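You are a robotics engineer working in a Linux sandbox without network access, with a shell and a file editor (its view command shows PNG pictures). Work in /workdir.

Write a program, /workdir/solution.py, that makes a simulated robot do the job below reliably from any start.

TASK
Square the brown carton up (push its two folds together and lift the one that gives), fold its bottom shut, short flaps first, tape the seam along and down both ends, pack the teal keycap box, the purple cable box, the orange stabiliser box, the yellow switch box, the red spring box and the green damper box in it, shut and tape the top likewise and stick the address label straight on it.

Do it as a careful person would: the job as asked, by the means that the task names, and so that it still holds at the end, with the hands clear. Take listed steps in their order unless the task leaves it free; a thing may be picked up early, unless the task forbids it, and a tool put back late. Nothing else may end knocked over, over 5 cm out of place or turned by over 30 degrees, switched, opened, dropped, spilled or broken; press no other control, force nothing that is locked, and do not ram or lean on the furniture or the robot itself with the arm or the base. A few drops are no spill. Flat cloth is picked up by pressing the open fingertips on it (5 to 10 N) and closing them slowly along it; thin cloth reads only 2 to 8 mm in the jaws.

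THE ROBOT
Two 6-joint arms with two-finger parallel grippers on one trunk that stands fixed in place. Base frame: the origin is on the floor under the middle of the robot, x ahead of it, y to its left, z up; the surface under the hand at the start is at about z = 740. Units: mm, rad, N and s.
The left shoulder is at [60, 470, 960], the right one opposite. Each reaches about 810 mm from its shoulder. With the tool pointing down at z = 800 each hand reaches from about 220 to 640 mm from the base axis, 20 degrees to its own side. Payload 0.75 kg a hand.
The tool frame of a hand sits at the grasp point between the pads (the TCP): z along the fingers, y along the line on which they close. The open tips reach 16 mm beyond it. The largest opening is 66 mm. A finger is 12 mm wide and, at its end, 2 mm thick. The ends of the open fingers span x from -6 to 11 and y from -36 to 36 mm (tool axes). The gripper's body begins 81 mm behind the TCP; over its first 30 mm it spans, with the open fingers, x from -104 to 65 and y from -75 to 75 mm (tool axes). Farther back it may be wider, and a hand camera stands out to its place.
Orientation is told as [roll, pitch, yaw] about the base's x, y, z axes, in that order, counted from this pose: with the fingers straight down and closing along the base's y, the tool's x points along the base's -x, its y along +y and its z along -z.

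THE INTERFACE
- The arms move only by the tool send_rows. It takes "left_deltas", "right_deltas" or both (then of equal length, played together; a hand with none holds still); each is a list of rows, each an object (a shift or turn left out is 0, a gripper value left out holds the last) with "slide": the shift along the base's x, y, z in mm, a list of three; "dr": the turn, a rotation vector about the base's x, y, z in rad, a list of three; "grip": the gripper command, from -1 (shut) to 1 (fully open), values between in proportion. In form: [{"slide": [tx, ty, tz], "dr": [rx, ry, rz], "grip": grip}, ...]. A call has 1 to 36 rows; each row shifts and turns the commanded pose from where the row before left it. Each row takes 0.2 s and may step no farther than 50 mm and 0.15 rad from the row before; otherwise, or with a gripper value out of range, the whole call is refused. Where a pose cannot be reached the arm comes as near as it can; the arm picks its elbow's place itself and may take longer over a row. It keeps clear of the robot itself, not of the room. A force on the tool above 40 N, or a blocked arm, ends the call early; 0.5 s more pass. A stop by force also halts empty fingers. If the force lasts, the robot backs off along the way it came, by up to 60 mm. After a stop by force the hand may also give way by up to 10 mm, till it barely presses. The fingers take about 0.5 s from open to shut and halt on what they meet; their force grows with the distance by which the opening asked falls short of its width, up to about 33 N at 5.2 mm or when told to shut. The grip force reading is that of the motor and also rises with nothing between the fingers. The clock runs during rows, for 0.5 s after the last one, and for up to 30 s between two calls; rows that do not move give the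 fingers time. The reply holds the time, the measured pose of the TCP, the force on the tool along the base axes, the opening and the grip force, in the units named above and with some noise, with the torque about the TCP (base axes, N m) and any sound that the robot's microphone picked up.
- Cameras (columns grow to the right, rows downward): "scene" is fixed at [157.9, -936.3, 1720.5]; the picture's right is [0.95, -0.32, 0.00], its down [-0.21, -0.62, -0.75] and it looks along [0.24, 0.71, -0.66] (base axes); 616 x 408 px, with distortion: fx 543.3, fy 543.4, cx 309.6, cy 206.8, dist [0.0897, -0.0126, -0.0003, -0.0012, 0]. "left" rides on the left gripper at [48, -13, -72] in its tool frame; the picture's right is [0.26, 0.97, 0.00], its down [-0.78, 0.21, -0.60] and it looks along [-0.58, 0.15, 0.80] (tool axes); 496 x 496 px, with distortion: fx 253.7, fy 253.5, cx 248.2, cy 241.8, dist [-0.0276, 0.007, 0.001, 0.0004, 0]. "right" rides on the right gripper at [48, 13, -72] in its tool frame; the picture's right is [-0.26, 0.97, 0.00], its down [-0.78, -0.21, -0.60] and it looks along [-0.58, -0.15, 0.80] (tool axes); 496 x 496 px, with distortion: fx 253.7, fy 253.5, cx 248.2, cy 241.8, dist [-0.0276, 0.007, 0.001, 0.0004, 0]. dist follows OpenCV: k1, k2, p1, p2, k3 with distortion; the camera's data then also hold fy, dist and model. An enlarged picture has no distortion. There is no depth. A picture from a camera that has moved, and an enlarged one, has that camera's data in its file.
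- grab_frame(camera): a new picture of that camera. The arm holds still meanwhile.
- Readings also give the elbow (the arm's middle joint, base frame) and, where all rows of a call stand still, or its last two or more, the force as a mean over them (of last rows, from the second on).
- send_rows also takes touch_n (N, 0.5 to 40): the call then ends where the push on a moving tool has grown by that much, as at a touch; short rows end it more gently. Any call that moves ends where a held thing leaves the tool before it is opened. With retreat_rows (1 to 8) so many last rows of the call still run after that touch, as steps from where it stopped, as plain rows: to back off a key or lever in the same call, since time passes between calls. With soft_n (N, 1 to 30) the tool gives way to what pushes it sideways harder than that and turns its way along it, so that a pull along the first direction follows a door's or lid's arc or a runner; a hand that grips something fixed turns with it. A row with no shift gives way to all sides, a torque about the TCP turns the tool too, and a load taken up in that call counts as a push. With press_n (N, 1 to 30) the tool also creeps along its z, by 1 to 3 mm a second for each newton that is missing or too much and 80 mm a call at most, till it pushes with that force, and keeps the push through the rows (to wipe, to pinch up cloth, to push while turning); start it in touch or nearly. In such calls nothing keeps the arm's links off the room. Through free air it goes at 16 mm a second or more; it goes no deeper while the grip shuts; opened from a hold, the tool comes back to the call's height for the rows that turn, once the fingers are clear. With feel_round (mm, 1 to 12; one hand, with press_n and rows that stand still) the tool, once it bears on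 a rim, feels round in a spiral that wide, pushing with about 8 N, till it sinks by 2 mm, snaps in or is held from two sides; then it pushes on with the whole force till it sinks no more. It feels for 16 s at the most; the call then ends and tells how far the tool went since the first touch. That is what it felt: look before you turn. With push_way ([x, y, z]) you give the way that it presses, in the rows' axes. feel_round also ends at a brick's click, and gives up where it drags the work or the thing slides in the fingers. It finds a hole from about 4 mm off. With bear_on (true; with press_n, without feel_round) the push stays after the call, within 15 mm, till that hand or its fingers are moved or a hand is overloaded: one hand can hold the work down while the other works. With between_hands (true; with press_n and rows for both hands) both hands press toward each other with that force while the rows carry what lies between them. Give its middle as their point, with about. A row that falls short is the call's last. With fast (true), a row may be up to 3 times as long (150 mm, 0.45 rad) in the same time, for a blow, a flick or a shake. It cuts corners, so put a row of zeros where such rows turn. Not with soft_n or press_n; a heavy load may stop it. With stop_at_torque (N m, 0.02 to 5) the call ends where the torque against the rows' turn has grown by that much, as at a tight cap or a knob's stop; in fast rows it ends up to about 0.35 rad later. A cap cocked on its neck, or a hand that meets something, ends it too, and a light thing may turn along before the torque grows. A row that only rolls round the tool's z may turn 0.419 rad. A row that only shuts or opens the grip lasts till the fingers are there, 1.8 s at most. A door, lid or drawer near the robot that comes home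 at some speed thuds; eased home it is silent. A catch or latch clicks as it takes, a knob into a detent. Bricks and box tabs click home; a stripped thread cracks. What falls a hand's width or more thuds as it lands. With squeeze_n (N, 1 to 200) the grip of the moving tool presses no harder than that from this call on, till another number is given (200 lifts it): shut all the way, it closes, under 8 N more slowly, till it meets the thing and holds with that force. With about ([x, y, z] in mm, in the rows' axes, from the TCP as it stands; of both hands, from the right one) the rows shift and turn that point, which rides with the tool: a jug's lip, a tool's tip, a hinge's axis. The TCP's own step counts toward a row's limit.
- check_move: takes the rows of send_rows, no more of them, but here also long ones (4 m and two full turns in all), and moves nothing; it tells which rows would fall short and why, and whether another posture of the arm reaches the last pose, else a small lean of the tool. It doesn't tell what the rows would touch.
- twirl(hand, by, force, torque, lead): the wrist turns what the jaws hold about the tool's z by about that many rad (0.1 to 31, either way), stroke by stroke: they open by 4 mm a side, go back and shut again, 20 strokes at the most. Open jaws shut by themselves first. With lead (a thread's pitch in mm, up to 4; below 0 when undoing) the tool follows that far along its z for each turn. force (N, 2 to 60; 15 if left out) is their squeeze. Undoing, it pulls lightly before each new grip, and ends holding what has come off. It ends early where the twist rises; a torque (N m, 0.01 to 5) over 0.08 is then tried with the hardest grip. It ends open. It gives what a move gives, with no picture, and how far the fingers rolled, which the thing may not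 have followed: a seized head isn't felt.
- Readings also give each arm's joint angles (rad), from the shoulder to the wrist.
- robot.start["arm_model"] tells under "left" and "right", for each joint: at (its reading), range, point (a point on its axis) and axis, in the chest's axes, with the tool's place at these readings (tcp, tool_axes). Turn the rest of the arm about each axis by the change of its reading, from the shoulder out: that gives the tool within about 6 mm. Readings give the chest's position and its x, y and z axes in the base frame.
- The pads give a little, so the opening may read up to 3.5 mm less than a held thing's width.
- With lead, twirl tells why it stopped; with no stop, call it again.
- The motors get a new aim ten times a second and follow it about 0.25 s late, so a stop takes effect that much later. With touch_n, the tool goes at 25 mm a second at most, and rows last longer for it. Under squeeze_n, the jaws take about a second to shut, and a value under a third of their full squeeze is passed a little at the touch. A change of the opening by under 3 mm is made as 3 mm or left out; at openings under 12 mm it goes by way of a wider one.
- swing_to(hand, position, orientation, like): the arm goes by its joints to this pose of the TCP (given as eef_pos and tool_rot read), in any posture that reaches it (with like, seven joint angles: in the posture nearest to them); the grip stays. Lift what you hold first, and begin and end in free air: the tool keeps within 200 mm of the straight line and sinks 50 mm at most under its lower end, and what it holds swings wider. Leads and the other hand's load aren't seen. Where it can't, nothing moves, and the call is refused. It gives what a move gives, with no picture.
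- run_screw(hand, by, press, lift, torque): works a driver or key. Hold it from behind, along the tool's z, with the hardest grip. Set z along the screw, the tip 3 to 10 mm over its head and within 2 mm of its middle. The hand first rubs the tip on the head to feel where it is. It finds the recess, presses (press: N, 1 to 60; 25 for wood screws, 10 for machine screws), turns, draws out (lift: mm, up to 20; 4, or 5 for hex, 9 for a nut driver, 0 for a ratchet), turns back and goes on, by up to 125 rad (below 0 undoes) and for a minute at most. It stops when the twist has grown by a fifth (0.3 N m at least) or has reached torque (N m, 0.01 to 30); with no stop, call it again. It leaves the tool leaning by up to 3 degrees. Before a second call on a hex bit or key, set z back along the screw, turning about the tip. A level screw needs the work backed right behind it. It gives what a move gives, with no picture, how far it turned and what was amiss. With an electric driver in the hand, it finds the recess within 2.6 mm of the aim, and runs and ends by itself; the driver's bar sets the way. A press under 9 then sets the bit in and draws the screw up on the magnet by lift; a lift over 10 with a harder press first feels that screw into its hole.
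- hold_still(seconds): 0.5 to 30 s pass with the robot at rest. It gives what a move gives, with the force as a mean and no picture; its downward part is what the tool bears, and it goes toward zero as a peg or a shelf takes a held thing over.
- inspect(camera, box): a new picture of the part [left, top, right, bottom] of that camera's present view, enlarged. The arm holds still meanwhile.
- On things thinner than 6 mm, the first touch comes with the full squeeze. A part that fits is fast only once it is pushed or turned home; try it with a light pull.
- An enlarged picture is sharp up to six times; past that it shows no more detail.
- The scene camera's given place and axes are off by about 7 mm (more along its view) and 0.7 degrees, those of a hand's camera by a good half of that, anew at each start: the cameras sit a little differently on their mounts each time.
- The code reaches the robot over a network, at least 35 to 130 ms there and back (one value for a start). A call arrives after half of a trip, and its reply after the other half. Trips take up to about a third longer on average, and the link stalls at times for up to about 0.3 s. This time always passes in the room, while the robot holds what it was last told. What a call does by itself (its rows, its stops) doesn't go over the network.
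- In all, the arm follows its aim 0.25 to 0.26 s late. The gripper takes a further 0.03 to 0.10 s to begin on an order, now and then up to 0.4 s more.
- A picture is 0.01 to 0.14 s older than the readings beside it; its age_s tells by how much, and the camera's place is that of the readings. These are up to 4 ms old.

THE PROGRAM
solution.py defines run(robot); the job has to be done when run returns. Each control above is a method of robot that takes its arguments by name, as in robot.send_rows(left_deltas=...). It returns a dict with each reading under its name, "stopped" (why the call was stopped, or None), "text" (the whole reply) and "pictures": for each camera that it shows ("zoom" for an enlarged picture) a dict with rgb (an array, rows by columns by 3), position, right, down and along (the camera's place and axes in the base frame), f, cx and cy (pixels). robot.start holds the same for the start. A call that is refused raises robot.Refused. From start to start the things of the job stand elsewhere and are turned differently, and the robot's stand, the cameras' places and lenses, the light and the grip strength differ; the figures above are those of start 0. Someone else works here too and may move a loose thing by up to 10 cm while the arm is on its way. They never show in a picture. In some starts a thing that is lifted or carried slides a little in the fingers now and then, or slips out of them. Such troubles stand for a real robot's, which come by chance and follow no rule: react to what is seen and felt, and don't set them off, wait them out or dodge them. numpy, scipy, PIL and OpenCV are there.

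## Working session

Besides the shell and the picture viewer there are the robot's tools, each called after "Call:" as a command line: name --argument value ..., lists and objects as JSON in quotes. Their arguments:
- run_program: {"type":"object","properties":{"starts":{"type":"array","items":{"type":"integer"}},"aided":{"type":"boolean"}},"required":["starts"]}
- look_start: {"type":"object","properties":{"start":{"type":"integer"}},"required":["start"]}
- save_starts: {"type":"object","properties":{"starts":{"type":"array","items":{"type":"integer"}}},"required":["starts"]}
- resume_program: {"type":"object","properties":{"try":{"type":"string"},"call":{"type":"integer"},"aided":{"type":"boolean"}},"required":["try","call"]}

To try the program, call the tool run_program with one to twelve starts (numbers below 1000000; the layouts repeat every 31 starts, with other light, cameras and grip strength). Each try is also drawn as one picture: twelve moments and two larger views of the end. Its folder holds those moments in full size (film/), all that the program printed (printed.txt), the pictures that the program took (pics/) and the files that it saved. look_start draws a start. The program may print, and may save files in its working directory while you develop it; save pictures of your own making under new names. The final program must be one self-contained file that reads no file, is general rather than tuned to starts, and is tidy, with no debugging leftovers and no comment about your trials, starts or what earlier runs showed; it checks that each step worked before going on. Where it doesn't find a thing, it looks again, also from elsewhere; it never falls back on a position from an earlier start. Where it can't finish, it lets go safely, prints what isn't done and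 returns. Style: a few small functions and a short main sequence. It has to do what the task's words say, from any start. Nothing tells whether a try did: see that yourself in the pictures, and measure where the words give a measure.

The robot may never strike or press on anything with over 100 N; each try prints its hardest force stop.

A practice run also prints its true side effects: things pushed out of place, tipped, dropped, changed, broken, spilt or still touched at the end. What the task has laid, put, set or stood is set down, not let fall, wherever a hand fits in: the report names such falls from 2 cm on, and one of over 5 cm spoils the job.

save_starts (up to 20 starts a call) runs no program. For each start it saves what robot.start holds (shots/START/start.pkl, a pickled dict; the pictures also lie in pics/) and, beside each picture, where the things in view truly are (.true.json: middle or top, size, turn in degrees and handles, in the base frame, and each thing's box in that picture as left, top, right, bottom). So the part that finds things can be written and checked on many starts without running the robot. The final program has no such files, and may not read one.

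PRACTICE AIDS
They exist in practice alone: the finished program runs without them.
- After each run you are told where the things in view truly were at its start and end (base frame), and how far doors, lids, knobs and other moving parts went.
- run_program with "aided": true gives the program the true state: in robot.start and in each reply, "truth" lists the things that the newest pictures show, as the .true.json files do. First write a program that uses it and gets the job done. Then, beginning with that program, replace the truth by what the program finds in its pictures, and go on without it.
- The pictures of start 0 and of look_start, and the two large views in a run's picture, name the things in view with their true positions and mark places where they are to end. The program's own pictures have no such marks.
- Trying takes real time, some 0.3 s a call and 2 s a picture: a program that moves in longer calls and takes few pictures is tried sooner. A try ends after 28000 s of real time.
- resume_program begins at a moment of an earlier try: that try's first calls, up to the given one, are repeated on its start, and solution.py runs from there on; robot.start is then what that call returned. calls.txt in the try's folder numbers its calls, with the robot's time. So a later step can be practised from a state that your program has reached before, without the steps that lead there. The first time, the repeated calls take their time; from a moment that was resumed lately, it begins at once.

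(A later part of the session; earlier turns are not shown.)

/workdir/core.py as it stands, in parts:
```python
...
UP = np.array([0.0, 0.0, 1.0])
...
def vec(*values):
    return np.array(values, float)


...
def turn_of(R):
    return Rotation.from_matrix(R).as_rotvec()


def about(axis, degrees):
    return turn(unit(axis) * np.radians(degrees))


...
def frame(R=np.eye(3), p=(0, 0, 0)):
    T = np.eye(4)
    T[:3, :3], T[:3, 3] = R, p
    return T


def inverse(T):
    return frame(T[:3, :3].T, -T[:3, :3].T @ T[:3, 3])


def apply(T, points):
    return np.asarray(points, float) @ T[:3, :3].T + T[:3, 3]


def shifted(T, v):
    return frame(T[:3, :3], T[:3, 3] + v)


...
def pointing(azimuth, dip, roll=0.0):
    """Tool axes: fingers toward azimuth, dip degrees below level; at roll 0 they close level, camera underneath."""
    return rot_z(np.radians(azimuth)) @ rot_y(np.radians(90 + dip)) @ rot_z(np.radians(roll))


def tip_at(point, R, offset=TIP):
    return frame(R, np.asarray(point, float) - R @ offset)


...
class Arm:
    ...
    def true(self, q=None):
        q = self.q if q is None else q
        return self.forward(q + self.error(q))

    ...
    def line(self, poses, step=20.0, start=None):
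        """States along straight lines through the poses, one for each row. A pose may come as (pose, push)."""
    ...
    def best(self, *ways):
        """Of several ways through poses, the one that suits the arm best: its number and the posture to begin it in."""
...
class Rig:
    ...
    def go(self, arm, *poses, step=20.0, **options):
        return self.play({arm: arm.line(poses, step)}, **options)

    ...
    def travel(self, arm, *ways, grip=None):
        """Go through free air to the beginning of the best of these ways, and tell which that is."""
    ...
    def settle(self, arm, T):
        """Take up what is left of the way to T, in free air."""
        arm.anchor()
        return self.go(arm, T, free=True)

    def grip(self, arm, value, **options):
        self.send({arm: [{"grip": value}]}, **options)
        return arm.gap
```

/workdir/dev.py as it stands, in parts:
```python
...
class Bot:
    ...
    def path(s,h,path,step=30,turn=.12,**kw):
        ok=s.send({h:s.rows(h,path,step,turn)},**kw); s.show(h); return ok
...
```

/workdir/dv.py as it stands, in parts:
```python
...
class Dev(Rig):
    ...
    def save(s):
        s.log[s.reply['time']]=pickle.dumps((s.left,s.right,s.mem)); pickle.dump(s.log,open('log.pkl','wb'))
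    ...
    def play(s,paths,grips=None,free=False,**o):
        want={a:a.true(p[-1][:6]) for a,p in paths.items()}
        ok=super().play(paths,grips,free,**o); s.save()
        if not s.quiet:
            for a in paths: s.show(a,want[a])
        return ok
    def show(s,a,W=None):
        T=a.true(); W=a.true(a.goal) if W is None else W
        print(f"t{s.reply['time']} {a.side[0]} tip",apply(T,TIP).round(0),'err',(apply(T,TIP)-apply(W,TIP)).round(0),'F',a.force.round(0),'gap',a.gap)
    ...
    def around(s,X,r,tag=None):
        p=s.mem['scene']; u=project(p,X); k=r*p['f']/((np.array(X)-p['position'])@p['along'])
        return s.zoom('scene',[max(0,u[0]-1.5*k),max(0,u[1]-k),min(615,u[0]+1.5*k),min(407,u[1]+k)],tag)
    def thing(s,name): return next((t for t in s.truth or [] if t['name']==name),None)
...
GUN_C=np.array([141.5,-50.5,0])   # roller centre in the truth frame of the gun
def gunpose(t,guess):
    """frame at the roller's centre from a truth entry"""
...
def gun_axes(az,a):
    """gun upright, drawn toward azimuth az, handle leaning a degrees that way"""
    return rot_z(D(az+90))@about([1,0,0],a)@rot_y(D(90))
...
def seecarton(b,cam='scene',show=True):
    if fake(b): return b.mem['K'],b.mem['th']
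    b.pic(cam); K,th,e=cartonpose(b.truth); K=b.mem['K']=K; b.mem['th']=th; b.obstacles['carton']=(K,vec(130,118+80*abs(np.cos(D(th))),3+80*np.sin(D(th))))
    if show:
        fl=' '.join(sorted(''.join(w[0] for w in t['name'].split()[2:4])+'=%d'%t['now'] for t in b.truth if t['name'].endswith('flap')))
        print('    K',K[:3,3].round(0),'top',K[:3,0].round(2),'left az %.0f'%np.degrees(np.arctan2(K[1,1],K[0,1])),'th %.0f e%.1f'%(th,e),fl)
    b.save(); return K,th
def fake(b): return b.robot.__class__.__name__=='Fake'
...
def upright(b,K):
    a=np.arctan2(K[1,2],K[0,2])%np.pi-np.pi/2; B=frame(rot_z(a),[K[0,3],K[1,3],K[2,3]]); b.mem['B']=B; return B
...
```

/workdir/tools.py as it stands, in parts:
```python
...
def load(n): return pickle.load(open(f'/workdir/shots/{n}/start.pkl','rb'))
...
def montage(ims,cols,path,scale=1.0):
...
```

```bash
cd /workdir; for f in tmp/longfold.py tmp/close1.py tmp/shortfold.py tmp/standup.py tmp/overbend.py; do echo "#### $f"; cat $f; done; echo "#### 016"; cat runs/016_start0/solution.py; echo '#### 020'; cat runs/020_start0/solution.py; ls runs
```

```text
#### tmp/longfold.py
import sys; sys.path.insert(0,'/workdir')
from dv import *
def run(robot):
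    b=Dev(robot,'039'); L,R=b.arms; b.quiet=True
    K,th=seecarton(b); B,yaw=standing(K)
    b.go(R,shifted(R.true(R.goal),[-30,-90,20]),free=True)
    H=frame(pointing(-42,0,90),vec(-113,10,81.5)); back=lambda d: frame(p=[0,0,-d])
    goal=vec(430,-20); turn_by=70
    at=lambda t,c: frame(about(UP,t*turn_by)@K[:3,:3],[*(K[:2,3]+t*(goal-K[:2,3])),K[2,3]+c])
    b.travel(L,[K@H@back(120),K@H]+[at(t,3)@H for t in np.linspace(.1,1,10)]+[at(1,0)@H@back(60)],grip=.3)
    b.go(L,K@H@back(70),free=True); b.go(L,K@H,step=12); print(b.grip(L,-1))
    b.go(L,*[at(t,6)@H for t in np.linspace(0,1,8)],at(1,0)@H,step=15); b.grip(L,0.2); b.go(L,at(1,0)@H@back(70))
    b.mem['K']=at(1,0); K,th=seecarton(b)
    a=np.arctan2(K[1,2],K[0,2])-np.pi/2; B=frame(rot_z(a),[K[0,3],K[1,3],0]); Q=B[:3,:3]; print('yaw',np.degrees(a)); b.mem['B']=B
    def flap(s,f,r,off=5):
        f=D(f); return apply(B,[-30,s*(80-r*np.sin(f)+off*np.cos(f)),K[2,3]+48+r*np.cos(f)+off*np.sin(f)])
    rr=lambda f: np.interp(f,[0,45,90],[65,58,50])
    def T(A,f,off=5):
        s=-A.sign; return tip_at(flap(s,f,rr(f),off),Q@pointing(-90*s,np.interp(f,[0,45,90],[25,25,30]),0))
    for A in (L,R): b.travel(A,[T(A,0,55)]+[T(A,f) for f in range(0,100,15)],grip=-1); b.show(A)
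    for a,c in ((0,16),(30,46),(60,76)):
        b.play({A:A.line([T(A,f) for f in range(a,c,15)],12) for A in (L,R)}); b.show(L); b.show(R); seecarton(b)
    b.play({A:A.line([(T(A,90),-5*UP)],6) for A in (L,R)}); b.show(L); b.show(R); seecarton(b)
    b.around([430,-20,930],150)
    b.play({A:A.line([(T(A,90),-12*UP)],6) for A in (L,R)}); b.show(L); b.show(R); seecarton(b)
#### tmp/close1.py
import sys; sys.path.insert(0,'/workdir')
from dv import *
def run(robot):
    b=Dev(robot,'040'); L,R=b.arms; b.quiet=True
    K,th=seecarton(b); B=upright(b,K); Q=B[:3,:3]
    both=lambda f,step=12,**o: b.play({A:A.line(f(A),step) for A in (L,R)},**o)
    def S(A,f,off=-3,up=0):
        s=-A.sign; return tip_at(onflap(B,1,s,f,55,off)+up*UP,Q@pointing(-90*s,np.interp(-f,[0,90],[55,75]),-90*s))
    for A in (L,R): b.travel(A,[S(A,0,-30,70),S(A,0,-30)]+[S(A,f) for f in range(0,-70,-15)],grip=-1)
    both(lambda A:[S(A,0,-30)]+[S(A,f) for f in (0,-20,-40,-62)]); seecarton(b)
    both(lambda A:[S(A,-30,-3,0),S(A,-10,-15,70)],20); seecarton(b)
    def T(A,f,off=6,up=0):
        s=A.sign; return tip_at(onflap(B,0,s,f,40,off,-15*s)+up*UP,Q@(pointing(50,66,0) if s>0 else pointing(-90,72,-90)))
    def G(A,f,off=6,r=58,up=0):
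        s=-A.sign; return tip_at(onflap(B,1,s,f,r,off)+up*UP,Q@pointing(-90*s,np.interp(f,[-30,30,90],[20,25,30]),0))
    for top in (165,180):
        K,th=seecarton(b); B=upright(b,K); Q=B[:3,:3]
        for A in (L,R): b.travel(A,[T(A,75,6,110)]+[T(A,f) for f in range(75,170,15)],grip=-1)
        both(lambda A:[T(A,f) for f in range(75,top+1,15)]); b.show(L); b.show(R); seecarton(b); b.wait(6); seecarton(b)
        both(lambda A:[T(A,f) for f in (135,110,90)]+[T(A,75,6,110)],20); seecarton(b)
        if b.thing('brown carton left bottom flap') and b.thing('brown carton left bottom flap')['now']>85: break
    K,th=seecarton(b); B=upright(b,K); Q=B[:3,:3]; b.obstacles['carton']=(K,vec(130,118,115))
    for A in (L,R): b.travel(A,[G(A,-25,50,58,30)]+[G(A,f) for f in range(-30,100,15)],grip=-1)
    both(lambda A:[G(A,f) for f in range(-25,16,10)]); b.show(L); b.show(R); seecarton(b)
    both(lambda A:[G(A,f) for f in (25,35)],8); b.show(L); b.show(R); seecarton(b)
    if abs(L.force[1])>22: return
    both(lambda A:[G(A,f) for f in (50,65,80)]+[(G(A,90,4,52),-6*UP)],10); b.show(L); b.show(R); seecarton(b)
    b.around([430,-20,930],120)
#### tmp/shortfold.py
import sys; sys.path.insert(0,'/workdir')
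from dv import *
def run(robot):
    b=Dev(robot,'037'); L,R=b.arms; b.quiet=True
    K,th=seecarton(b); B,yaw=standing(K); Q=B[:3,:3]
    def flap(s,f,r,off=4):
        f=D(f); return apply(B,[0,s*(115-r*np.sin(f)+off*np.cos(f)),K[2,3]+44+r*np.cos(f)+off*np.sin(f)])
    rr=lambda f: np.interp(f,[0,45,90],[65,58,42])
    def T(A,f,off=4):
        s=-A.sign; return tip_at(flap(s,f,rr(f),off),Q@pointing(-90*s,np.interp(f,[0,45,90,135],[25,25,38,52]),0))
    for A in (L,R): b.travel(A,[T(A,0,45)]+[T(A,f) for f in range(0,150,15)],grip=-1); b.show(A)
    for a,c in ((0,46),(60,91),(105,121),(135,151)):
        b.play({A:A.line([T(A,f) for f in range(a,c,15)],12) for A in (L,R)}); b.show(L); b.show(R); seecarton(b)
    b.around([410,20,930],170)
    b.wait(2)
    b.play({A:A.line([T(A,f) for f in (120,90,60)]+[T(A,0,45)],20) for A in (L,R)}); seecarton(b)
    b.wait(10); seecarton(b); b.around([410,20,930],170)
#### tmp/standup.py
import sys; sys.path.insert(0,'/workdir')
from dv import *
def run(robot):
    b=Dev(robot,'033'); L,R=b.arms; b.quiet=True; R.point=TIP
    b.mem['K']=frame(about(UP,-4),[438,55,824]); K,th=seecarton(b)
    b.go(R,tip_at([330,-250,960],pointing(60,60,90)),step=30,free=True)
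    h=80
    yaw0=np.arctan2(K[1,0],K[0,0]); goal=vec(410,30)
    def at(t,c):
        f=t*np.pi/2; return frame(rot_z(yaw0+t*(D(15)-yaw0))@rot_y(f),[*(K[:2,3]+t*(goal-K[:2,3])),740+c+130*np.sin(f)+(h+3)*np.cos(f)])
    Hs=[frame(pointing(az,0,roll),vec(-113,10,h+1.5)) for az,roll in ((-42,90),)]
    back=lambda d: frame(p=[0,0,-d])
    n=b.travel(L,*[[shifted(K@H@back(75),[0,40,60]),K@H@back(70),K@H]+[at(t,15)@H for t in np.linspace(.1,1,10)]+[at(1,0)@H@back(60)] for H in Hs],grip=.5); H=Hs[n]; b.show(L); print(n,np.degrees(L.q).round())
    b.go(L,K@H@back(70),free=True); b.show(L); b.around([330,80,900],110); b.go(L,K@H,step=12); b.around([330,80,900],110); b.show(L); print(b.grip(L,-1)); seecarton(b)
    for ts in ((.1,.2,.3),(.4,.5,.6),(.7,.8,.9,1)):
        b.go(L,*[at(t,12)@H for t in ts],step=15); b.show(L); seecarton(b); print(np.degrees(L.q).round())
    b.go(L,at(1,0)@H,step=6); b.show(L); seecarton(b)
    b.grip(L,0.2); b.go(L,at(1,0)@H@back(60)); seecarton(b); b.around([410,20,860],200)
#### tmp/overbend.py
import sys; sys.path.insert(0,'/workdir')
from dv import *
def run(robot):
    b=Dev(robot,'016'); L,R=b.arms; b.quiet=True
    C=frame(about(UP,-3),[428,88,0]); Q=C[:3,:3]; Y=Q[:,1]
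    P=lambda y,z,x=0: apply(C,[x,y,z])
    RR=lambda d,r=0: Q@pointing(90,d,r); RL=lambda d: Q@pointing(-90,d,-90)
    def arc(t): return P(-115-160*np.cos(D(t)),743+160*np.sin(D(t)))
    def dg(t): return unit(P(115,743)-arc(t))
    b.play({R:R.line([(tip_at(arc(t)-3*Y,RR(55)),2*dg(t)) for t in (85,70,55)]+[tip_at(arc(40)-25*dg(55),RR(55))],12)}); seecarton(b)
    g=50; R.point=vec(2.5,g/2,16)
    def V(t,f,d,s=0,up=0):
        a=g*(np.sin(D(d))+np.cos(D(d))/np.tan(D(max(t,d))))
        return (tip_at(arc(t)+(s+a-3)*Y+(3+up)*UP,RR(d,90),R.point),np.asarray(f,float))
    b.play({R:R.line([V(30,[0,0,0],65,-25,50)])},{R:g/33-1},free=True); b.show(R); b.around([428,-50,830],160)
    b.play({R:R.line([V(30,[0,0,0],65,-25,0)],10)}); seecarton(b)
    s=0
    for t,f,d in ((33,3,65),(50,4,65),(70,4,65),(92,5,60)):
        s=-(t-33)*.7
        b.play({R:R.line([V(t,f*dg(t),d,s)],10),L:L.line([(tip_at(P(117+s,741),RL(43)),-f*Y-4*UP)],10)}); b.show(R); seecarton(b)
    b.play({R:R.line([V(97,3*Y-12*UP,58,s)],6)}); b.show(R); seecarton(b); b.around([428,0,830],160)
    b.play({L:L.line([tip_at(P(150+s,770),RL(45)),tip_at(P(330,860),RL(60))],25)}); seecarton(b)
    for t,f in ((110,11),(125,9),(142,7)):
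        b.play({R:R.line([V(t,2*Y-f*UP,58,s)],8)}); b.show(R); seecarton(b)
    b.around([428,0,830],160)
    b.wait(5)
    b.play({R:R.line([V(t,-1*UP,58,s) for t in (125,110,95)]+[V(85,[0,0,0],55,s-20,40)],10)}); seecarton(b)
    b.wait(10); seecarton(b)
#### 016
import sys; sys.path.insert(0,'/workdir')
from dv import *
def run(robot):
    b=Dev(robot,'015'); L,R=b.arms
    C=frame(about(UP,-3),[425,88,0])
    Q=C[:3,:3]; Y=Q[:,1]
    P=lambda y,z,x=0: apply(C,[x,y,z])
    RL=lambda d: Q@pointing(-90,d,-90); RR=lambda d: Q@pointing(90,d)
    zl=741
    dist=lambda: print('   dist',np.linalg.norm(apply(L.true(),TIP)-apply(R.true(),TIP)).round(1))
    def arc(t): return P(-115-160*np.cos(D(t))-3,741+160*np.sin(D(t)))
    def dg(t): return unit(P(115,743)-arc(t))
    for t,dl,dr,f in ((18,55,55,10),(30,55,55,6),(45,50,55,4),(60,47,55,4),(75,45,55,4),(90,43,55,4),(97,43,55,4)):
        b.play({L:L.line([(tip_at(P(117,zl),RL(dl)),-f*Y-4*UP)],8),R:R.line([(tip_at(arc(t),RR(dr)),f*dg(t))],8)}); dist()
        b.pic('scene'); b.state()
    b.play({R:R.line([(tip_at(arc(t),RR(55)),2*dg(t)) for t in (85,75,65)]+[tip_at(arc(55)-15*dg(55),RR(55)),tip_at(arc(35)-25*dg(55),RR(55))],8)})
    for i in range(3):
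        b.pic('scene'); b.state(); b.wait(5)
#### 020
import sys; sys.path.insert(0,'/workdir')
from dv import *
def run(robot):
    b=Dev(robot,'019'); L,R=b.arms
    Rg=pointing(10,90)
    b.go(R,frame(Rg,[470,-295,1030]),step=10)
    b.go(R,frame(pointing(10,80),[470,-295,1050]),step=10)
    b.around([480,-280,940],150); print(b.thing('blue tape gun'))
    b.go(R,frame(pointing(10,80),[400,-130,1050]),step=15)
    b.go(R,frame(pointing(90,85),[400,-130,1050]),step=15)
    b.around([400,-130,940],150,'s1'); print(b.thing('blue tape gun'))
    b.around([400,-130,860],60,'s2')
    b.swing(L,tip_at([400,80,930],pointing(-90,10,180)))
    b.pic('left','l1'); print(b.thing('blue tape gun'))
    b.zoom('left',[120,100,370,350],'l2')
003_start0
004_start0
005_start0
006_start0
007_start0
008_start0
009_start0
010_start0
011_start0
012_start0
013_start0
014_start0
015_start0
016_start0
017_start0
018_start0
019_start0
020_start0
021_start0
022_start0
023_start0
024_start0
025_start0
026_start0
027_start0
028_start0
029_start0
030_start0
031_start0
032_start0
033_start0
034_start0
035_start0
036_start0
036_start1
036_start2
037_start0
038_start0
039_start0
040_start0
041_start0
042_start0
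043_start0
044_start0
045_start0
046_start0
047_start0
048_start0
049_start0
```

View /workdir/start0/pics/000_scene.png

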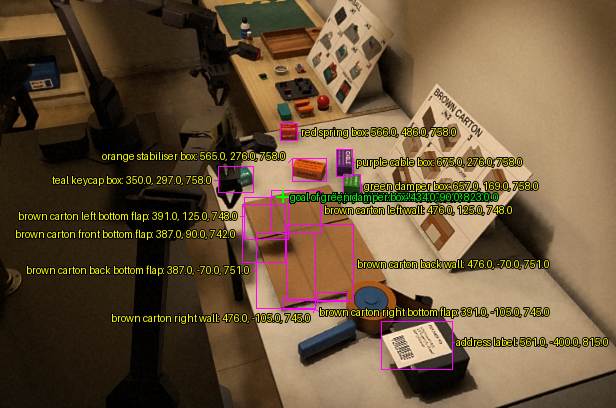

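```bash
cd /workdir; for r in 017 018 019 020 021 022 023 024 025 026 027 028 029 030 031 032; do echo -n "$r: "; ls runs/${r}_start0/pics | tr '\n' ' '; echo; done; cat runs/019_start0/solution.py; cat runs/018_start0/solution.py; cat tools.py
```

```text
017: 036_scene.json 036_scene.png 038_scene.json 038_scene.png 040_scene.json 040_scene.png 042_scene.json 042_scene.png 044_scene.json 044_scene.png 046_scene.json 046_scene.png 048_scene.json 048_scene.png 050_scene.json 050_scene.png 053_scene.json 053_scene.png 055_scene.json 055_scene.png 057_scene.json 057_scene.png 059_scene.json 059_scene.png 061_scene.json 061_scene.png 063_scene.json 063_scene.png 065_scene.json 065_scene.png 067_scene.json 067_scene.png 069_scene.json 069_scene.png 071_scene.json 071_scene.png 073_scene.json 073_scene.png 075_scene.json 075_scene.png 077_scene.json 077_scene.png 079_scene.json 079_scene.png 081_scene.json 081_scene.png 083_scene.json 083_scene.png 085_scene.json 085_scene.png 087_scene.json 087_scene.png 089_scene.json 089_scene.png 
018: 035_scene.json 035_scene.png 037_scene.json 037_scene.png 039_scene.json 039_scene.png 041_scene.json 041_scene.png 043_scene.json 043_scene.png 045_scene.json 045_scene.png 047_scene.json 047_scene.png 049_scene.json 049_scene.png 051_scene.json 051_scene.png 053_scene.json 053_scene.png 055_scene.json 055_scene.png 057_scene.json 057_scene.png 059_scene.json 059_scene.png 061_scene.json 061_scene.png 
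019: 009_right.json 009_right.png 011_right.json 011_right.png 012_zoom.json 012_zoom.png 015_right.json 015_right.png 017_right.json 017_right.png 018_zoom.json 018_zoom.png 023_right.json 023_right.png 025_zoom.json 025_zoom.png 
020: 027_zoom.json 027_zoom.png 031_zoom.json 031_zoom.png 032_zoom.json 032_zoom.png 034_left.json 034_left.png 035_zoom.json 035_zoom.png 
021: 039_left.json 039_left.png 040_zoom.json 040_zoom.png 042_left.json 042_left.png 043_zoom.json 043_zoom.png 046_left.json 046_left.png 
022: 029_zoom.json 029_zoom.png 035_zoom.json 035_zoom.png 037_zoom.json 037_zoom.png 039_zoom.json 039_zoom.png 042_zoom.json 042_zoom.png 044_zoom.json 044_zoom.png 
023: 028_zoom.json 028_zoom.png 035_zoom.json 035_zoom.png 037_zoom.json 037_zoom.png 040_zoom.json 040_zoom.png 042_zoom.json 042_zoom.png 045_zoom.json 045_zoom.png 048_zoom.json 048_zoom.png 
024: 037_zoom.json 037_zoom.png 040_zoom.json 040_zoom.png 042_zoom.json 042_zoom.png 045_zoom.json 045_zoom.png 047_zoom.json 047_zoom.png 050_zoom.json 050_zoom.png 052_zoom.json 052_zoom.png 055_zoom.json 055_zoom.png 
025: 044_zoom.json 044_zoom.png 046_zoom.json 046_zoom.png 
026: 056_zoom.json 056_zoom.png 058_zoom.json 058_zoom.png 065_zoom.json 065_zoom.png 067_zoom.json 067_zoom.png 
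027: 006_scene.json 006_scene.png 013_scene.json 013_scene.png 015_scene.json 015_scene.png 017_scene.json 017_scene.png 019_scene.json 019_scene.png 021_scene.json 021_scene.png 023_scene.json 023_scene.png 025_scene.json 025_scene.png 027_scene.json 027_scene.png 029_scene.json 029_scene.png 031_scene.json 031_scene.png 033_scene.json 033_scene.png 037_scene.json 037_scene.png 039_scene.json 039_scene.png 042_scene.json 042_scene.png 
028: 039_scene.json 039_scene.png 044_scene.json 044_scene.png 046_scene.json 046_scene.png 048_scene.json 048_scene.png 050_scene.json 050_scene.png 052_scene.json 052_scene.png 055_scene.json 055_scene.png 056_zoom.json 056_zoom.png 
029: 000_left.json 000_left.png 000_right.json 000_right.png 000_scene.json 000_scene.png 
030: 041_scene.json 041_scene.png 048_scene.json 048_scene.png 050_scene.json 050_scene.png 052_scene.json 052_scene.png 054_scene.json 054_scene.png 056_scene.json 056_scene.png 059_scene.json 059_scene.png 060_zoom.json 060_zoom.png 
031: 
032: 037_scene.json 037_scene.png 039_zoom.json 039_zoom.png 042_scene.json 042_scene.png 044_scene.json 044_scene.png 046_scene.json 046_scene.png 048_scene.json 048_scene.png 049_zoom.json 049_zoom.png 051_scene.json 051_scene.png 053_scene.json 053_scene.png 055_scene.json 055_scene.png 057_scene.json 057_scene.png 058_zoom.json 058_zoom.png 063_scene.json 063_scene.png 066_scene.json 066_scene.png 
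import sys; sys.path.insert(0,'/workdir')
from dv import *
def run(robot):
    b=Dev(robot,'011'); L,R=b.arms
    G=frame(about(UP,10),[495,-271,769])
    H=apply(G,[-65,-17,0])
    Rg=pointing(10,90)
    b.play({L:L.swing(tip_at([330,300,950],pointing(0,90))),R:R.swing(frame(Rg,H+[0,0,110]))},{R:1,L:1},free=True)
    b.settle(R,frame(Rg,H+[0,0,110]))
    b.pic('right','g0')
    b.go(R,frame(Rg,H+[0,0,2]),step=10)
    b.pic('right','g1'); b.around([480,-280,770],130)
    print(b.grip(R,-1))
    b.pic('right','g2')
    b.go(R,frame(Rg,H+[0,0,60]),step=8)
    b.pic('right','g3'); print(b.thing('blue tape gun')); b.around([480,-280,820],130); print(b.thing('blue tape gun'))
    b.wait(3); print(b.robot.hold_still(seconds=1)['text'])
    b.go(R,frame(Rg,H+[0,0,200]),step=10)
    b.pic('right','g4'); print(b.thing('blue tape gun')); b.around([480,-280,960],130); print(b.thing('blue tape gun'))
import sys; sys.path.insert(0,'/workdir')
from dv import *
def run(robot):
    b=Dev(robot,'016'); L,R=b.arms; b.quiet=True
    C=frame(about(UP,-3),[427,90,0])
    Q=C[:3,:3]; Y=Q[:,1]
    P=lambda y,z,x=0: apply(C,[x,y,z])
    RL=lambda d: Q@pointing(-90,d,-90); RR=lambda d: Q@pointing(90,d)
    def arc(t): return P(-115-160*np.cos(D(t))-3,741+160*np.sin(D(t)))
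    def dg(t): return unit(P(115,743)-arc(t))
    def ang():
        b.pic('scene'); b.state(); return (b.thing('brown carton left wall') or b.thing('brown carton right wall') or {'now':0})['now']
    def release(t0):
        for t in range(t0-15,0,-15):
            b.play({R:R.line([tip_at(arc(t)-4*dg(t),RR(55))],8)}); a=ang()
            if a>t+8: return a
        return a
    dn=unit([0,.25,-1])
    b.play({R:R.line([(tip_at(arc(97),RR(55)),14*dn)],8)}); ang()
    b.play({L:L.line([tip_at(P(150,760),RL(45)),tip_at(P(330,860),RL(60))],20)}); ang()
    for t in (110,125,140,150):
        b.play({R:R.line([(tip_at(arc(t),RR(55)),10*dn)],8)}); ang(); b.show(R)
    print('overbent'); release(150)
import pickle, json, numpy as np, cv2
from PIL import Image
def load(n): return pickle.load(open(f'/workdir/shots/{n}/start.pkl','rb'))
def truth(n):
    d={}
    for c in ('scene','left','right'):
        for t in json.load(open(f'/workdir/shots/{n}/pics/000_{c}.true.json'))['things']:
            d.setdefault(t['name'],t)
    return d
def montage(ims,cols,path,scale=1.0):
    ims=[np.asarray(Image.open(i).convert('RGB')) if isinstance(i,str) else i for i in ims]
    h=max(i.shape[0] for i in ims); w=max(i.shape[1] for i in ims)
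    rows=(len(ims)+cols-1)//cols
    M=np.zeros((rows*h,cols*w,3),np.uint8)
    for k,i in enumerate(ims): M[k//cols*h:k//cols*h+i.shape[0],k%cols*w:k%cols*w+i.shape[1]]=i
    if scale!=1: M=cv2.resize(M,None,fx=scale,fy=scale,interpolation=cv2.INTER_AREA if scale<1 else cv2.INTER_CUBIC)
    Image.fromarray(M).save(path)ls: cannot access 'runs/031_start0/pics': No such file or directory
```

```bash
cd /workdir; python3 -c "
import json
for t in json.load(open('shots/0/pics/000_scene.true.json')): print(t)
" 2>&1 | head -40; ls shots/0 shots/0/pics; tail -30 runs/044_start0/printed.txt; tail -12 runs/044_start0/calls.txt
```

```text
time_s
things
shots/0:
pics
start.pkl

shots/0/pics:
000_left.json
000_left.png
000_left.true.json
000_right.json
000_right.png
000_right.true.json
000_scene.json
000_scene.png
000_scene.true.json
resumed at 172.0 172.1
    K [432. -17. 869.] top [-0. -0. -1.] left az 174 th 87 e0.6 bb=0 fb=0 lb=73 rb=75
    K [430. -21. 869.] top [-0. -0. -1.] left az 174 th 88 e0.6 bb=-49 fb=-47 ft=3 lb=73 rb=75
    K [430. -19. 869.] top [-0. -0. -1.] left az 174 th 88 e0.6 bb=-22 fb=-21 ft=1 lb=73 rb=75
    K [430. -19. 869.] top [-0. -0. -1.] left az 174 th 88 e0.6 bb=-22 fb=-21 ft=1 lb=73 rb=75
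t198.3 l tip [348.   7. 904.] err [15.  1. 28.] F [13. -4. 13.] gap 0.0
t198.3 r tip [524. -38. 879.] err [-3.  7.  3.] F [-13.  -9.   2.] gap 0.0
    K [434. -39. 868.] top [ 0.   -0.01 -1.  ] left az 179 th 89 e0.5 bb=-53 lb=103 rb=143 rt=0
    K [434. -39. 868.] top [ 0.   -0.01 -1.  ] left az 179 th 89 e0.6 bb=-53 lb=104 rb=145 rt=0
    K [439. -41. 869.] top [ 0. -0. -1.] left az 178 th 88 e0.5 bb=-29 fb=-21 lb=73 rb=94 rt=0
    K [439. -41. 869.] top [ 0. -0. -1.] left az 178 th 88 e0.5 bb=-29 fb=-21 lb=73 rb=94 rt=0
t215.7 l tip [343. -24. 894.] err [13. -1. 21.] F [ 12. -10.   8.] gap 0.0
t215.7 r tip [540. -50. 873.] err [-8.  8.  0.] F [-16.  -8.   2.] gap 0.0
    K [436. -35. 869.] top [-0. -0. -1.] left az 179 th 89 e0.5 lb=135 lt=0 rb=166 rt=0
    K [436. -35. 869.] top [ 0.  0. -1.] left az 179 th 89 e0.6 lb=138 lt=0 rb=166 rt=0
    K [437. -35. 869.] top [ 0.  0. -1.] left az 176 th 88 e0.6 bb=-29 fb=-21 lb=82 rb=101 rt=0
    K [437. -35. 869.] top [ 0.  0. -1.] left az 176 th 88 e0.6 bb=-29 fb=-21 lb=82 rb=101 rt=0
t242.1 l tip [447.  38. 975.] err [6. 3. 0.] F [-7. 10.  2.] gap 0.0
t242.1 r tip [ 434. -108.  975.] err [ 2. -2. -0.] F [-7. -8.  1.] gap 0.0
    K [444. -29. 879.] top [ 0.02  0.14 -0.99] left az 172 th 89 e0.6 bb=0 bt=1 fb=18 lb=83 rb=101
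t244.0 l tip [449.  22. 968.] err [9. 6. 0.] F [-8. 14.  1.] gap 0.0
t244.0 r tip [439. -92. 969.] err [ 6. -5.  1.] F [ -7. -11.   3.] gap 0.0
    K [447. -24. 872.] top [ 0.01  0.04 -1.  ] left az 171 th 89 e0.6 bb=28 fb=22 ft=4 lb=83 rb=101
t246.8 l tip [443.  -6. 922.] err [4. 2. 1.] F [1. 0. 7.] gap 0.0
t246.8 r tip [439. -64. 928.] err [ 5. -1.  7.] F [ 4.  1. 12.] gap 0.0
    K [450. -24. 869.] top [-0. -0. -1.] left az 169 th 90 e0.5 bb=84 fb=90 ft=5 lb=90 rb=101
129 225.9 s send_rows
130 226.0 s grab_frame
131 226.1 s grab_frame
132 234.1 s send_rows
133 239.5 s send_rows
134 242.1 s send_rows
135 242.2 s grab_frame
136 244.0 s send_rows
137 244.1 s grab_frame
138 246.8 s send_rows
139 246.9 s grab_frame
140 247.1 s inspect
```

```bash
cd /workdir; python3 -c "
from tools import *
import glob
f=['runs/020_start0/pics/'+x for x in ('027_zoom.png','031_zoom.png','032_zoom.png','034_left.png','035_zoom.png')]+['runs/021_start0/pics/'+x for x in ('039_left.png','040_zoom.png','042_left.png','043_zoom.png')]
montage(f,3,'tmp/m.png',0.85)
"; cat runs/024_start0/solution.py;  cat runs/025_start0/solution.py; cat runs/026_start0/solution.py; grep -i -E "tape|gun" runs/026_start0/printed.txt | head; ls runs/026_start0
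```

```text
import sys; sys.path.insert(0,'/workdir')
from dv import *
def run(robot):
    b=Dev(robot,'023'); L,R=b.arms
    H=frame(H60,[-108,-38,193]); R.point=H[:3,3]
    T=lambda x,z,a: frame(gun_axes(180,a),[x,-60,z])@inverse(H)
    def see(): b.around([440,-60,780],100); gun_now(b,R)
    b.go(R,(T(510,760,15),[0,0,-8]),step=5); see()
    b.go(R,(T(480,755,15),[0,0,-10]),step=5); see()
    b.go(R,(T(450,755,15),[0,0,-10]),step=5); see()
    b.go(R,(T(400,755,25),[0,0,-10]),step=5); see()
    b.go(R,T(380,785,25),step=5); see()
    b.go(R,T(370,785,-15),step=5); see()
    b.go(R,T(330,790,-25),step=5); see()
    b.go(R,T(300,850,-15),step=5); see()
    print([t for t in b.truth if 'tape' in t['name']])
import sys; sys.path.insert(0,'/workdir')
from dv import *
def run(robot):
    b=Dev(robot,'024'); L,R=b.arms
    H=frame(H60,[-108,-38,193]); R.point=H[:3,3]
    def T(x,z,a,y=-60,o=0,az=180): return frame(about([1,0,0],o)@gun_axes(az,a),[x,y+(x-440)*np.tan(D(az)),z])@inverse(H)
    def see(): b.around([440,-80,780],140); gun_now(b,R)
    b.go(R,T(480,790,15),T(480,790,55,az=205),step=12)
    b.go(R,(T(480,755,55,az=205),[0,0,-12]),step=8); b.wait(1)
    b.go(R,(T(420,755,55,az=205),[0,0,-12]),step=8); see()
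    b.go(R,(T(480,755,55,az=205),[0,0,-12]),step=8); see()
    b.go(R,T(440,800,30,-120),T(400,800,-28,-120),step=15)
    b.go(R,(T(400,760,-30,-120),[0,0,-20]),step=8); b.wait(1); see()
    b.go(R,(T(340,760,-20,-120),[0,0,-15]),step=8); see()
    b.go(R,T(340,800,0,-120),T(480,800,15,-120,-6),step=15)
    b.go(R,(T(480,755,15,-120,-6),[0,0,-22]),step=8); b.wait(1)
    b.go(R,(T(400,755,15,-120,6),[0,0,-22]),step=8); see()
    b.go(R,T(340,830,15,-120),step=15); see()
import sys; sys.path.insert(0,'/workdir')
from dv import *
def run(robot):
    b=Dev(robot,'024'); L,R=b.arms
    H=frame(H60,[-114,-38,200]); R.point=H[:3,3]
    def T(x,z,a,y=-60,o=0,az=180): return frame(about([1,0,0],o)@gun_axes(az,a),[x,y,z])@inverse(H)
    def see(): b.around([420,-80,780],140); gun_now(b,R)
    b.go(R,T(370,790,-32,az=165),step=10)
    b.go(R,(T(370,760,-32,az=165),[0,0,-20]),step=8); b.wait(1); see()
    b.go(R,(T(330,760,-30,-50,az=165),[0,0,-15]),step=8); see()
    b.go(R,T(340,800,0,-120),T(480,800,15,-120,-6),step=15)
    b.go(R,(T(480,755,15,-120,-6),[0,0,-25]),step=8); b.wait(1)
    b.go(R,(T(400,755,15,-120,6),[0,0,-25]),step=8); see()
    b.go(R,T(340,830,15,-120),step=15); see()
calls.txt
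film
film.png
log.pkl
pics
printed.txt
solution.py
```

View /workdir/tmp/m.png

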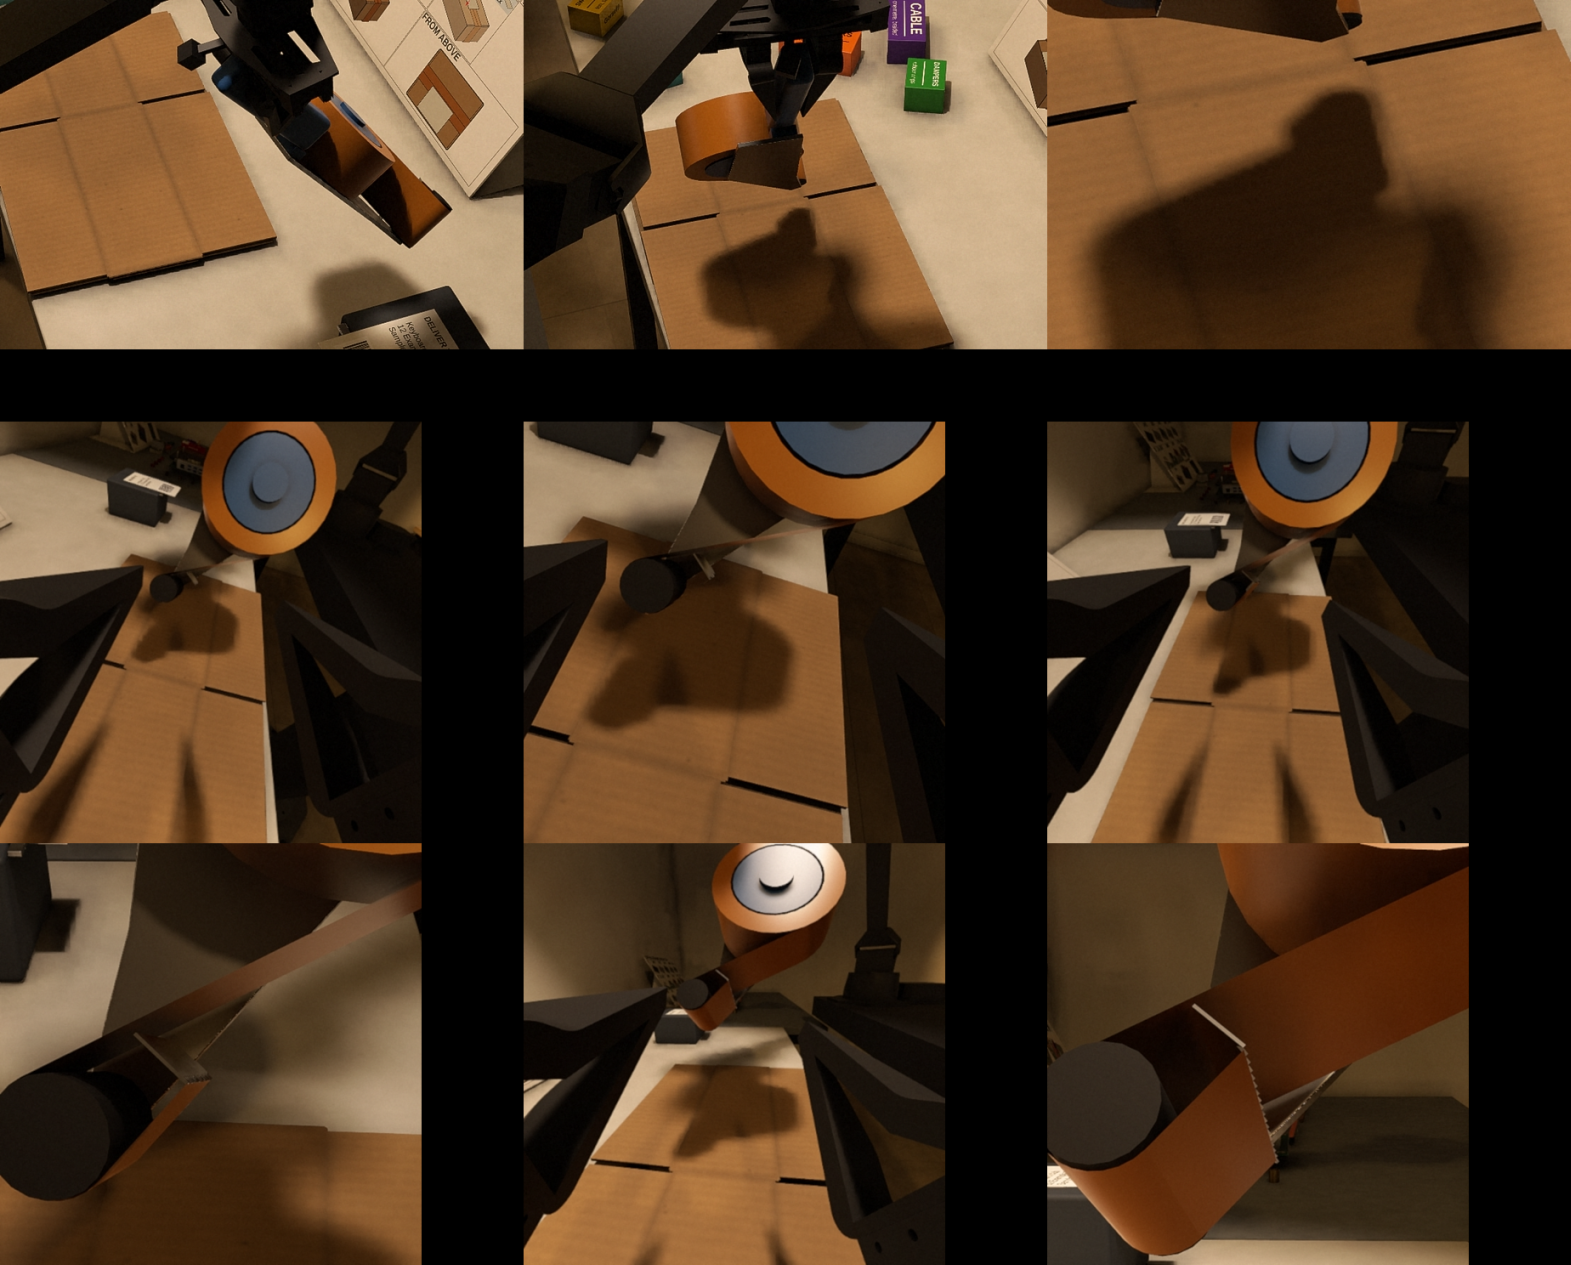

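```bash
cd /workdir; cat > solution.py <<'E'
import sys; sys.path.insert(0,'/workdir')
from dv import *
def run(robot):
    b=Dev(robot,'044'); L,R=b.arms; b.quiet=True
    K,th=seecarton(b); B=upright(b,K); Q=B[:3,:3]
    v=vec(-42,-30,0)
    b.play({A:A.line([(shifted(A.true(A.goal),v),-9*UP)],10) for A in (L,R)}); b.mem['K']=shifted(K,v)
    K,th=seecarton(b); B=upright(b,K); Q=B[:3,:3]; b.show(L); b.show(R)
    hold=lambda x,y,f=8: (tip_at(apply(B,[x,y,53]),Q@pointing(-90,25,0)),-f*UP)
    b.go(L,hold(-35,25,5),step=8); b.go(L,hold(-35,-14,5),hold(-35,-14,9),step=8); b.show(L)
    b.go(R,shifted(R.true(R.goal),[0,-40,50]),free=True); seecarton(b); b.around(K[:3,3]+40*UP,130)
    G=frame(about(UP,10),[495,-271,769]); b.mem['G']=G
    Tg=G@frame(pointing(0,56,180),[-42,-17,0]); back=frame(p=[0,0,-70])
    b.travel(R,[Tg@back,Tg],grip=1); b.settle(R,Tg@back); b.go(R,Tg,step=10); b.show(R); b.around([440,-290,790],110); print(b.grip(R,-1))
    H=inverse(Tg)@G@frame(p=GUN_C); R.point=H[:3,3]; R.centre=apply(inverse(Tg)@G,[20,0,0]); R.weight=4.4
    b.go(R,shifted(Tg,[0,0,120]),step=10); b.show(R)
    b.around([480,-280,890],130)
    if not fake(b):
        t=b.thing('blue tape gun'); print(t); G2=gunpose(t,(R.true()@H)[:3,:3]); H2=inverse(R.true())@G2
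        print(H[:3,3],H2[:3,3],np.degrees(turn_of(H2[:3,:3]@H[:3,:3].T))); H=H2
    b.mem['H']=H; b.save()
    az=np.degrees(np.arctan2(Q[1,0],Q[0,0]))+180
    T=lambda x,z,a: frame(gun_axes(az,a),apply(B,[x,0,z]))@inverse(H)
    way=[T(150,100,5),T(150,0,5),T(130,0,5),T(130,50,10),T(115,65,40),T(-115,65,45),T(-130,50,50),T(-130,0,50),T(-130,0,25)]
    n,q=R.best(way); print(np.degrees(q).round(), np.degrees(R.q).round())
    for s in R.line(way,300,np.r_[q,0,0,0])[::4]: print(np.degrees(s[:6]).round())
E
python3 dry.py 2>&1 | tail -30
```

```text
resumed at 246.8 1000000000.0
t248.9 l tip [397. -38. 921.] err [0. 0. 0.] F [ 0. -0.  0.] gap 66
t248.9 r tip [393. -93. 921.] err [0. 0. 0.] F [-1.  1. -0.] gap 66
t252.5 l tip [371. -62. 922.] err [0. 0. 0.] F [ 0. -0.  0.] gap 66
t262.9 r tip [ 467. -293.  757.] err [0. 0. 0.] F [-1.  1. -0.] gap 66
0
t267.1 r tip [ 467. -293.  877.] err [0. 0. 0.] F [-1.  1. -0.] gap 0
Traceback (most recent call last):
  File "/workdir/dry.py", line 38, in <module>
    os.chdir('/workdir/tmp'); runpy.run_path('/workdir/solution.py')['run'](f); print('dry ok',f.t)
                              ~~~~~~~~~~~~~~~~~~~~~~~~~~~~~~~~~~~~~~~~~~~~~^^^
  File "/workdir/solution.py", line 25, in run
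    n,q=R.best(way); print(np.degrees(q).round(), np.degrees(R.q).round())
        ~~~~~~^^^^^
  File "/workdir/core.py", line 219, in best
    raise Failed(f"the {self.side} arm cannot reach {np.round(ways[0][-1][:3, 3])}")
core.Failed: the right arm cannot reach [ 234.  -21. 1049.]
last unreachable [ 573.  -86. 1155.] [] None
```

```bash
cd /workdir; sed -i 's/way=\[T(150,100,5).*/way=[T(142,85,35),T(142,40,18),T(140,0,5),T(130,0,5),T(130,50,22),T(115,65,40),T(-115,65,45),T(-130,50,50),T(-130,0,50),T(-130,0,25)]\n    for w in way: print(w[:3,3].round(),np.linalg.norm(w[:3,3]-200*w[:3,2]-R.shoulder).round(),[np.degrees(q).round() for q in R.postures(w)])/' solution.py; python3 dry.py 2>&1 | tail -32
```

```text
resumed at 246.8 1000000000.0
t248.9 l tip [397. -38. 921.] err [0. 0. 0.] F [ 0. -0.  0.] gap 66
t248.9 r tip [393. -93. 921.] err [0. 0. 0.] F [-1.  1. -0.] gap 66
t252.5 l tip [371. -62. 922.] err [0. 0. 0.] F [ 0. -0.  0.] gap 66
t262.9 r tip [ 467. -293.  757.] err [0. 0. 0.] F [-1.  1. -0.] gap 66
0
t267.1 r tip [ 467. -293.  877.] err [0. 0. 0.] F [-1.  1. -0.] gap 0
[ 471.  -66. 1124.] 479.0 [array([ 39.,   9.,  87.,  39.,  28., -85.]), array([  39.,    9.,   87., -141.,  -28.,   95.])]
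[ 523.  -76. 1094.] 522.0 [array([ 31.,  21.,  72.,  46.,  45., -79.]), array([  31.,   21.,   72., -134.,  -45.,  101.])]
[ 563.  -84. 1055.] 554.0 [array([ 26.,  33.,  59.,  50.,  56., -73.]), array([  26.,   33.,   59., -130.,  -56.,  107.])]
[ 553.  -82. 1055.] 547.0 [array([ 27.,  31.,  62.,  50.,  55., -74.]), array([  27.,   31.,   62., -130.,  -55.,  106.])]
[ 499.  -72. 1102.] 504.0 [array([ 34.,  16.,  79.,  45.,  40., -81.]), array([  34.,   16.,   79., -135.,  -40.,   99.])]
[ 431.  -59. 1096.] 436.0 [array([ 44.,   5.,  99.,  42.,  16., -91.]), array([  44.,    5.,   99., -138.,  -16.,   89.])]
[ 191.  -13. 1087.] 372.0 [array([ 86.,  -6., 115., -76.,  30.,  38.]), array([  86.,   -6.,  115.,  104.,  -30., -142.])]
[ 164.   -8. 1063.] 360.0 [array([ 92.,  -3., 118., -88.,  37.,  49.]), array([  92.,   -3.,  118.,   92.,  -37., -131.])]
[ 164.   -8. 1013.] 339.0 [array([  92.,    2.,  123., -101.,   38.,   66.]), array([  92.,    2.,  123.,   79.,  -38., -114.])]
[ 234.  -21. 1049.] 364.0 [array([ 72.,  -5., 117., -41.,  11.,  15.]), array([  72.,   -5.,  117.,  139.,  -11., -165.])]
[ 39.   9.  87.  39.  28. -85.] [  28.    7.  123.  -32.   20. -134.]
[ 39.   9.  87.  39.  28. -85.]
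[ 29.  25.  68.  48.  49. -78.]
[ 29.  26.  69.  49.  50. -77.]
[ 40.   8.  93.  44.  24. -89.]
[  92.    2.  123.   79.  -38. -114.]
[  72.   -5.  117.  139.  -11. -165.]
dry ok 267.1
last unreachable [ 359.  -45. 1093.] [array([ 55.,  -2., 108.,   3.,   8., -50.]), array([  55.,   -2.,  108., -177.,   -8.,  130.])] [  51.    0.  106. -157.  -10.  109.]
```

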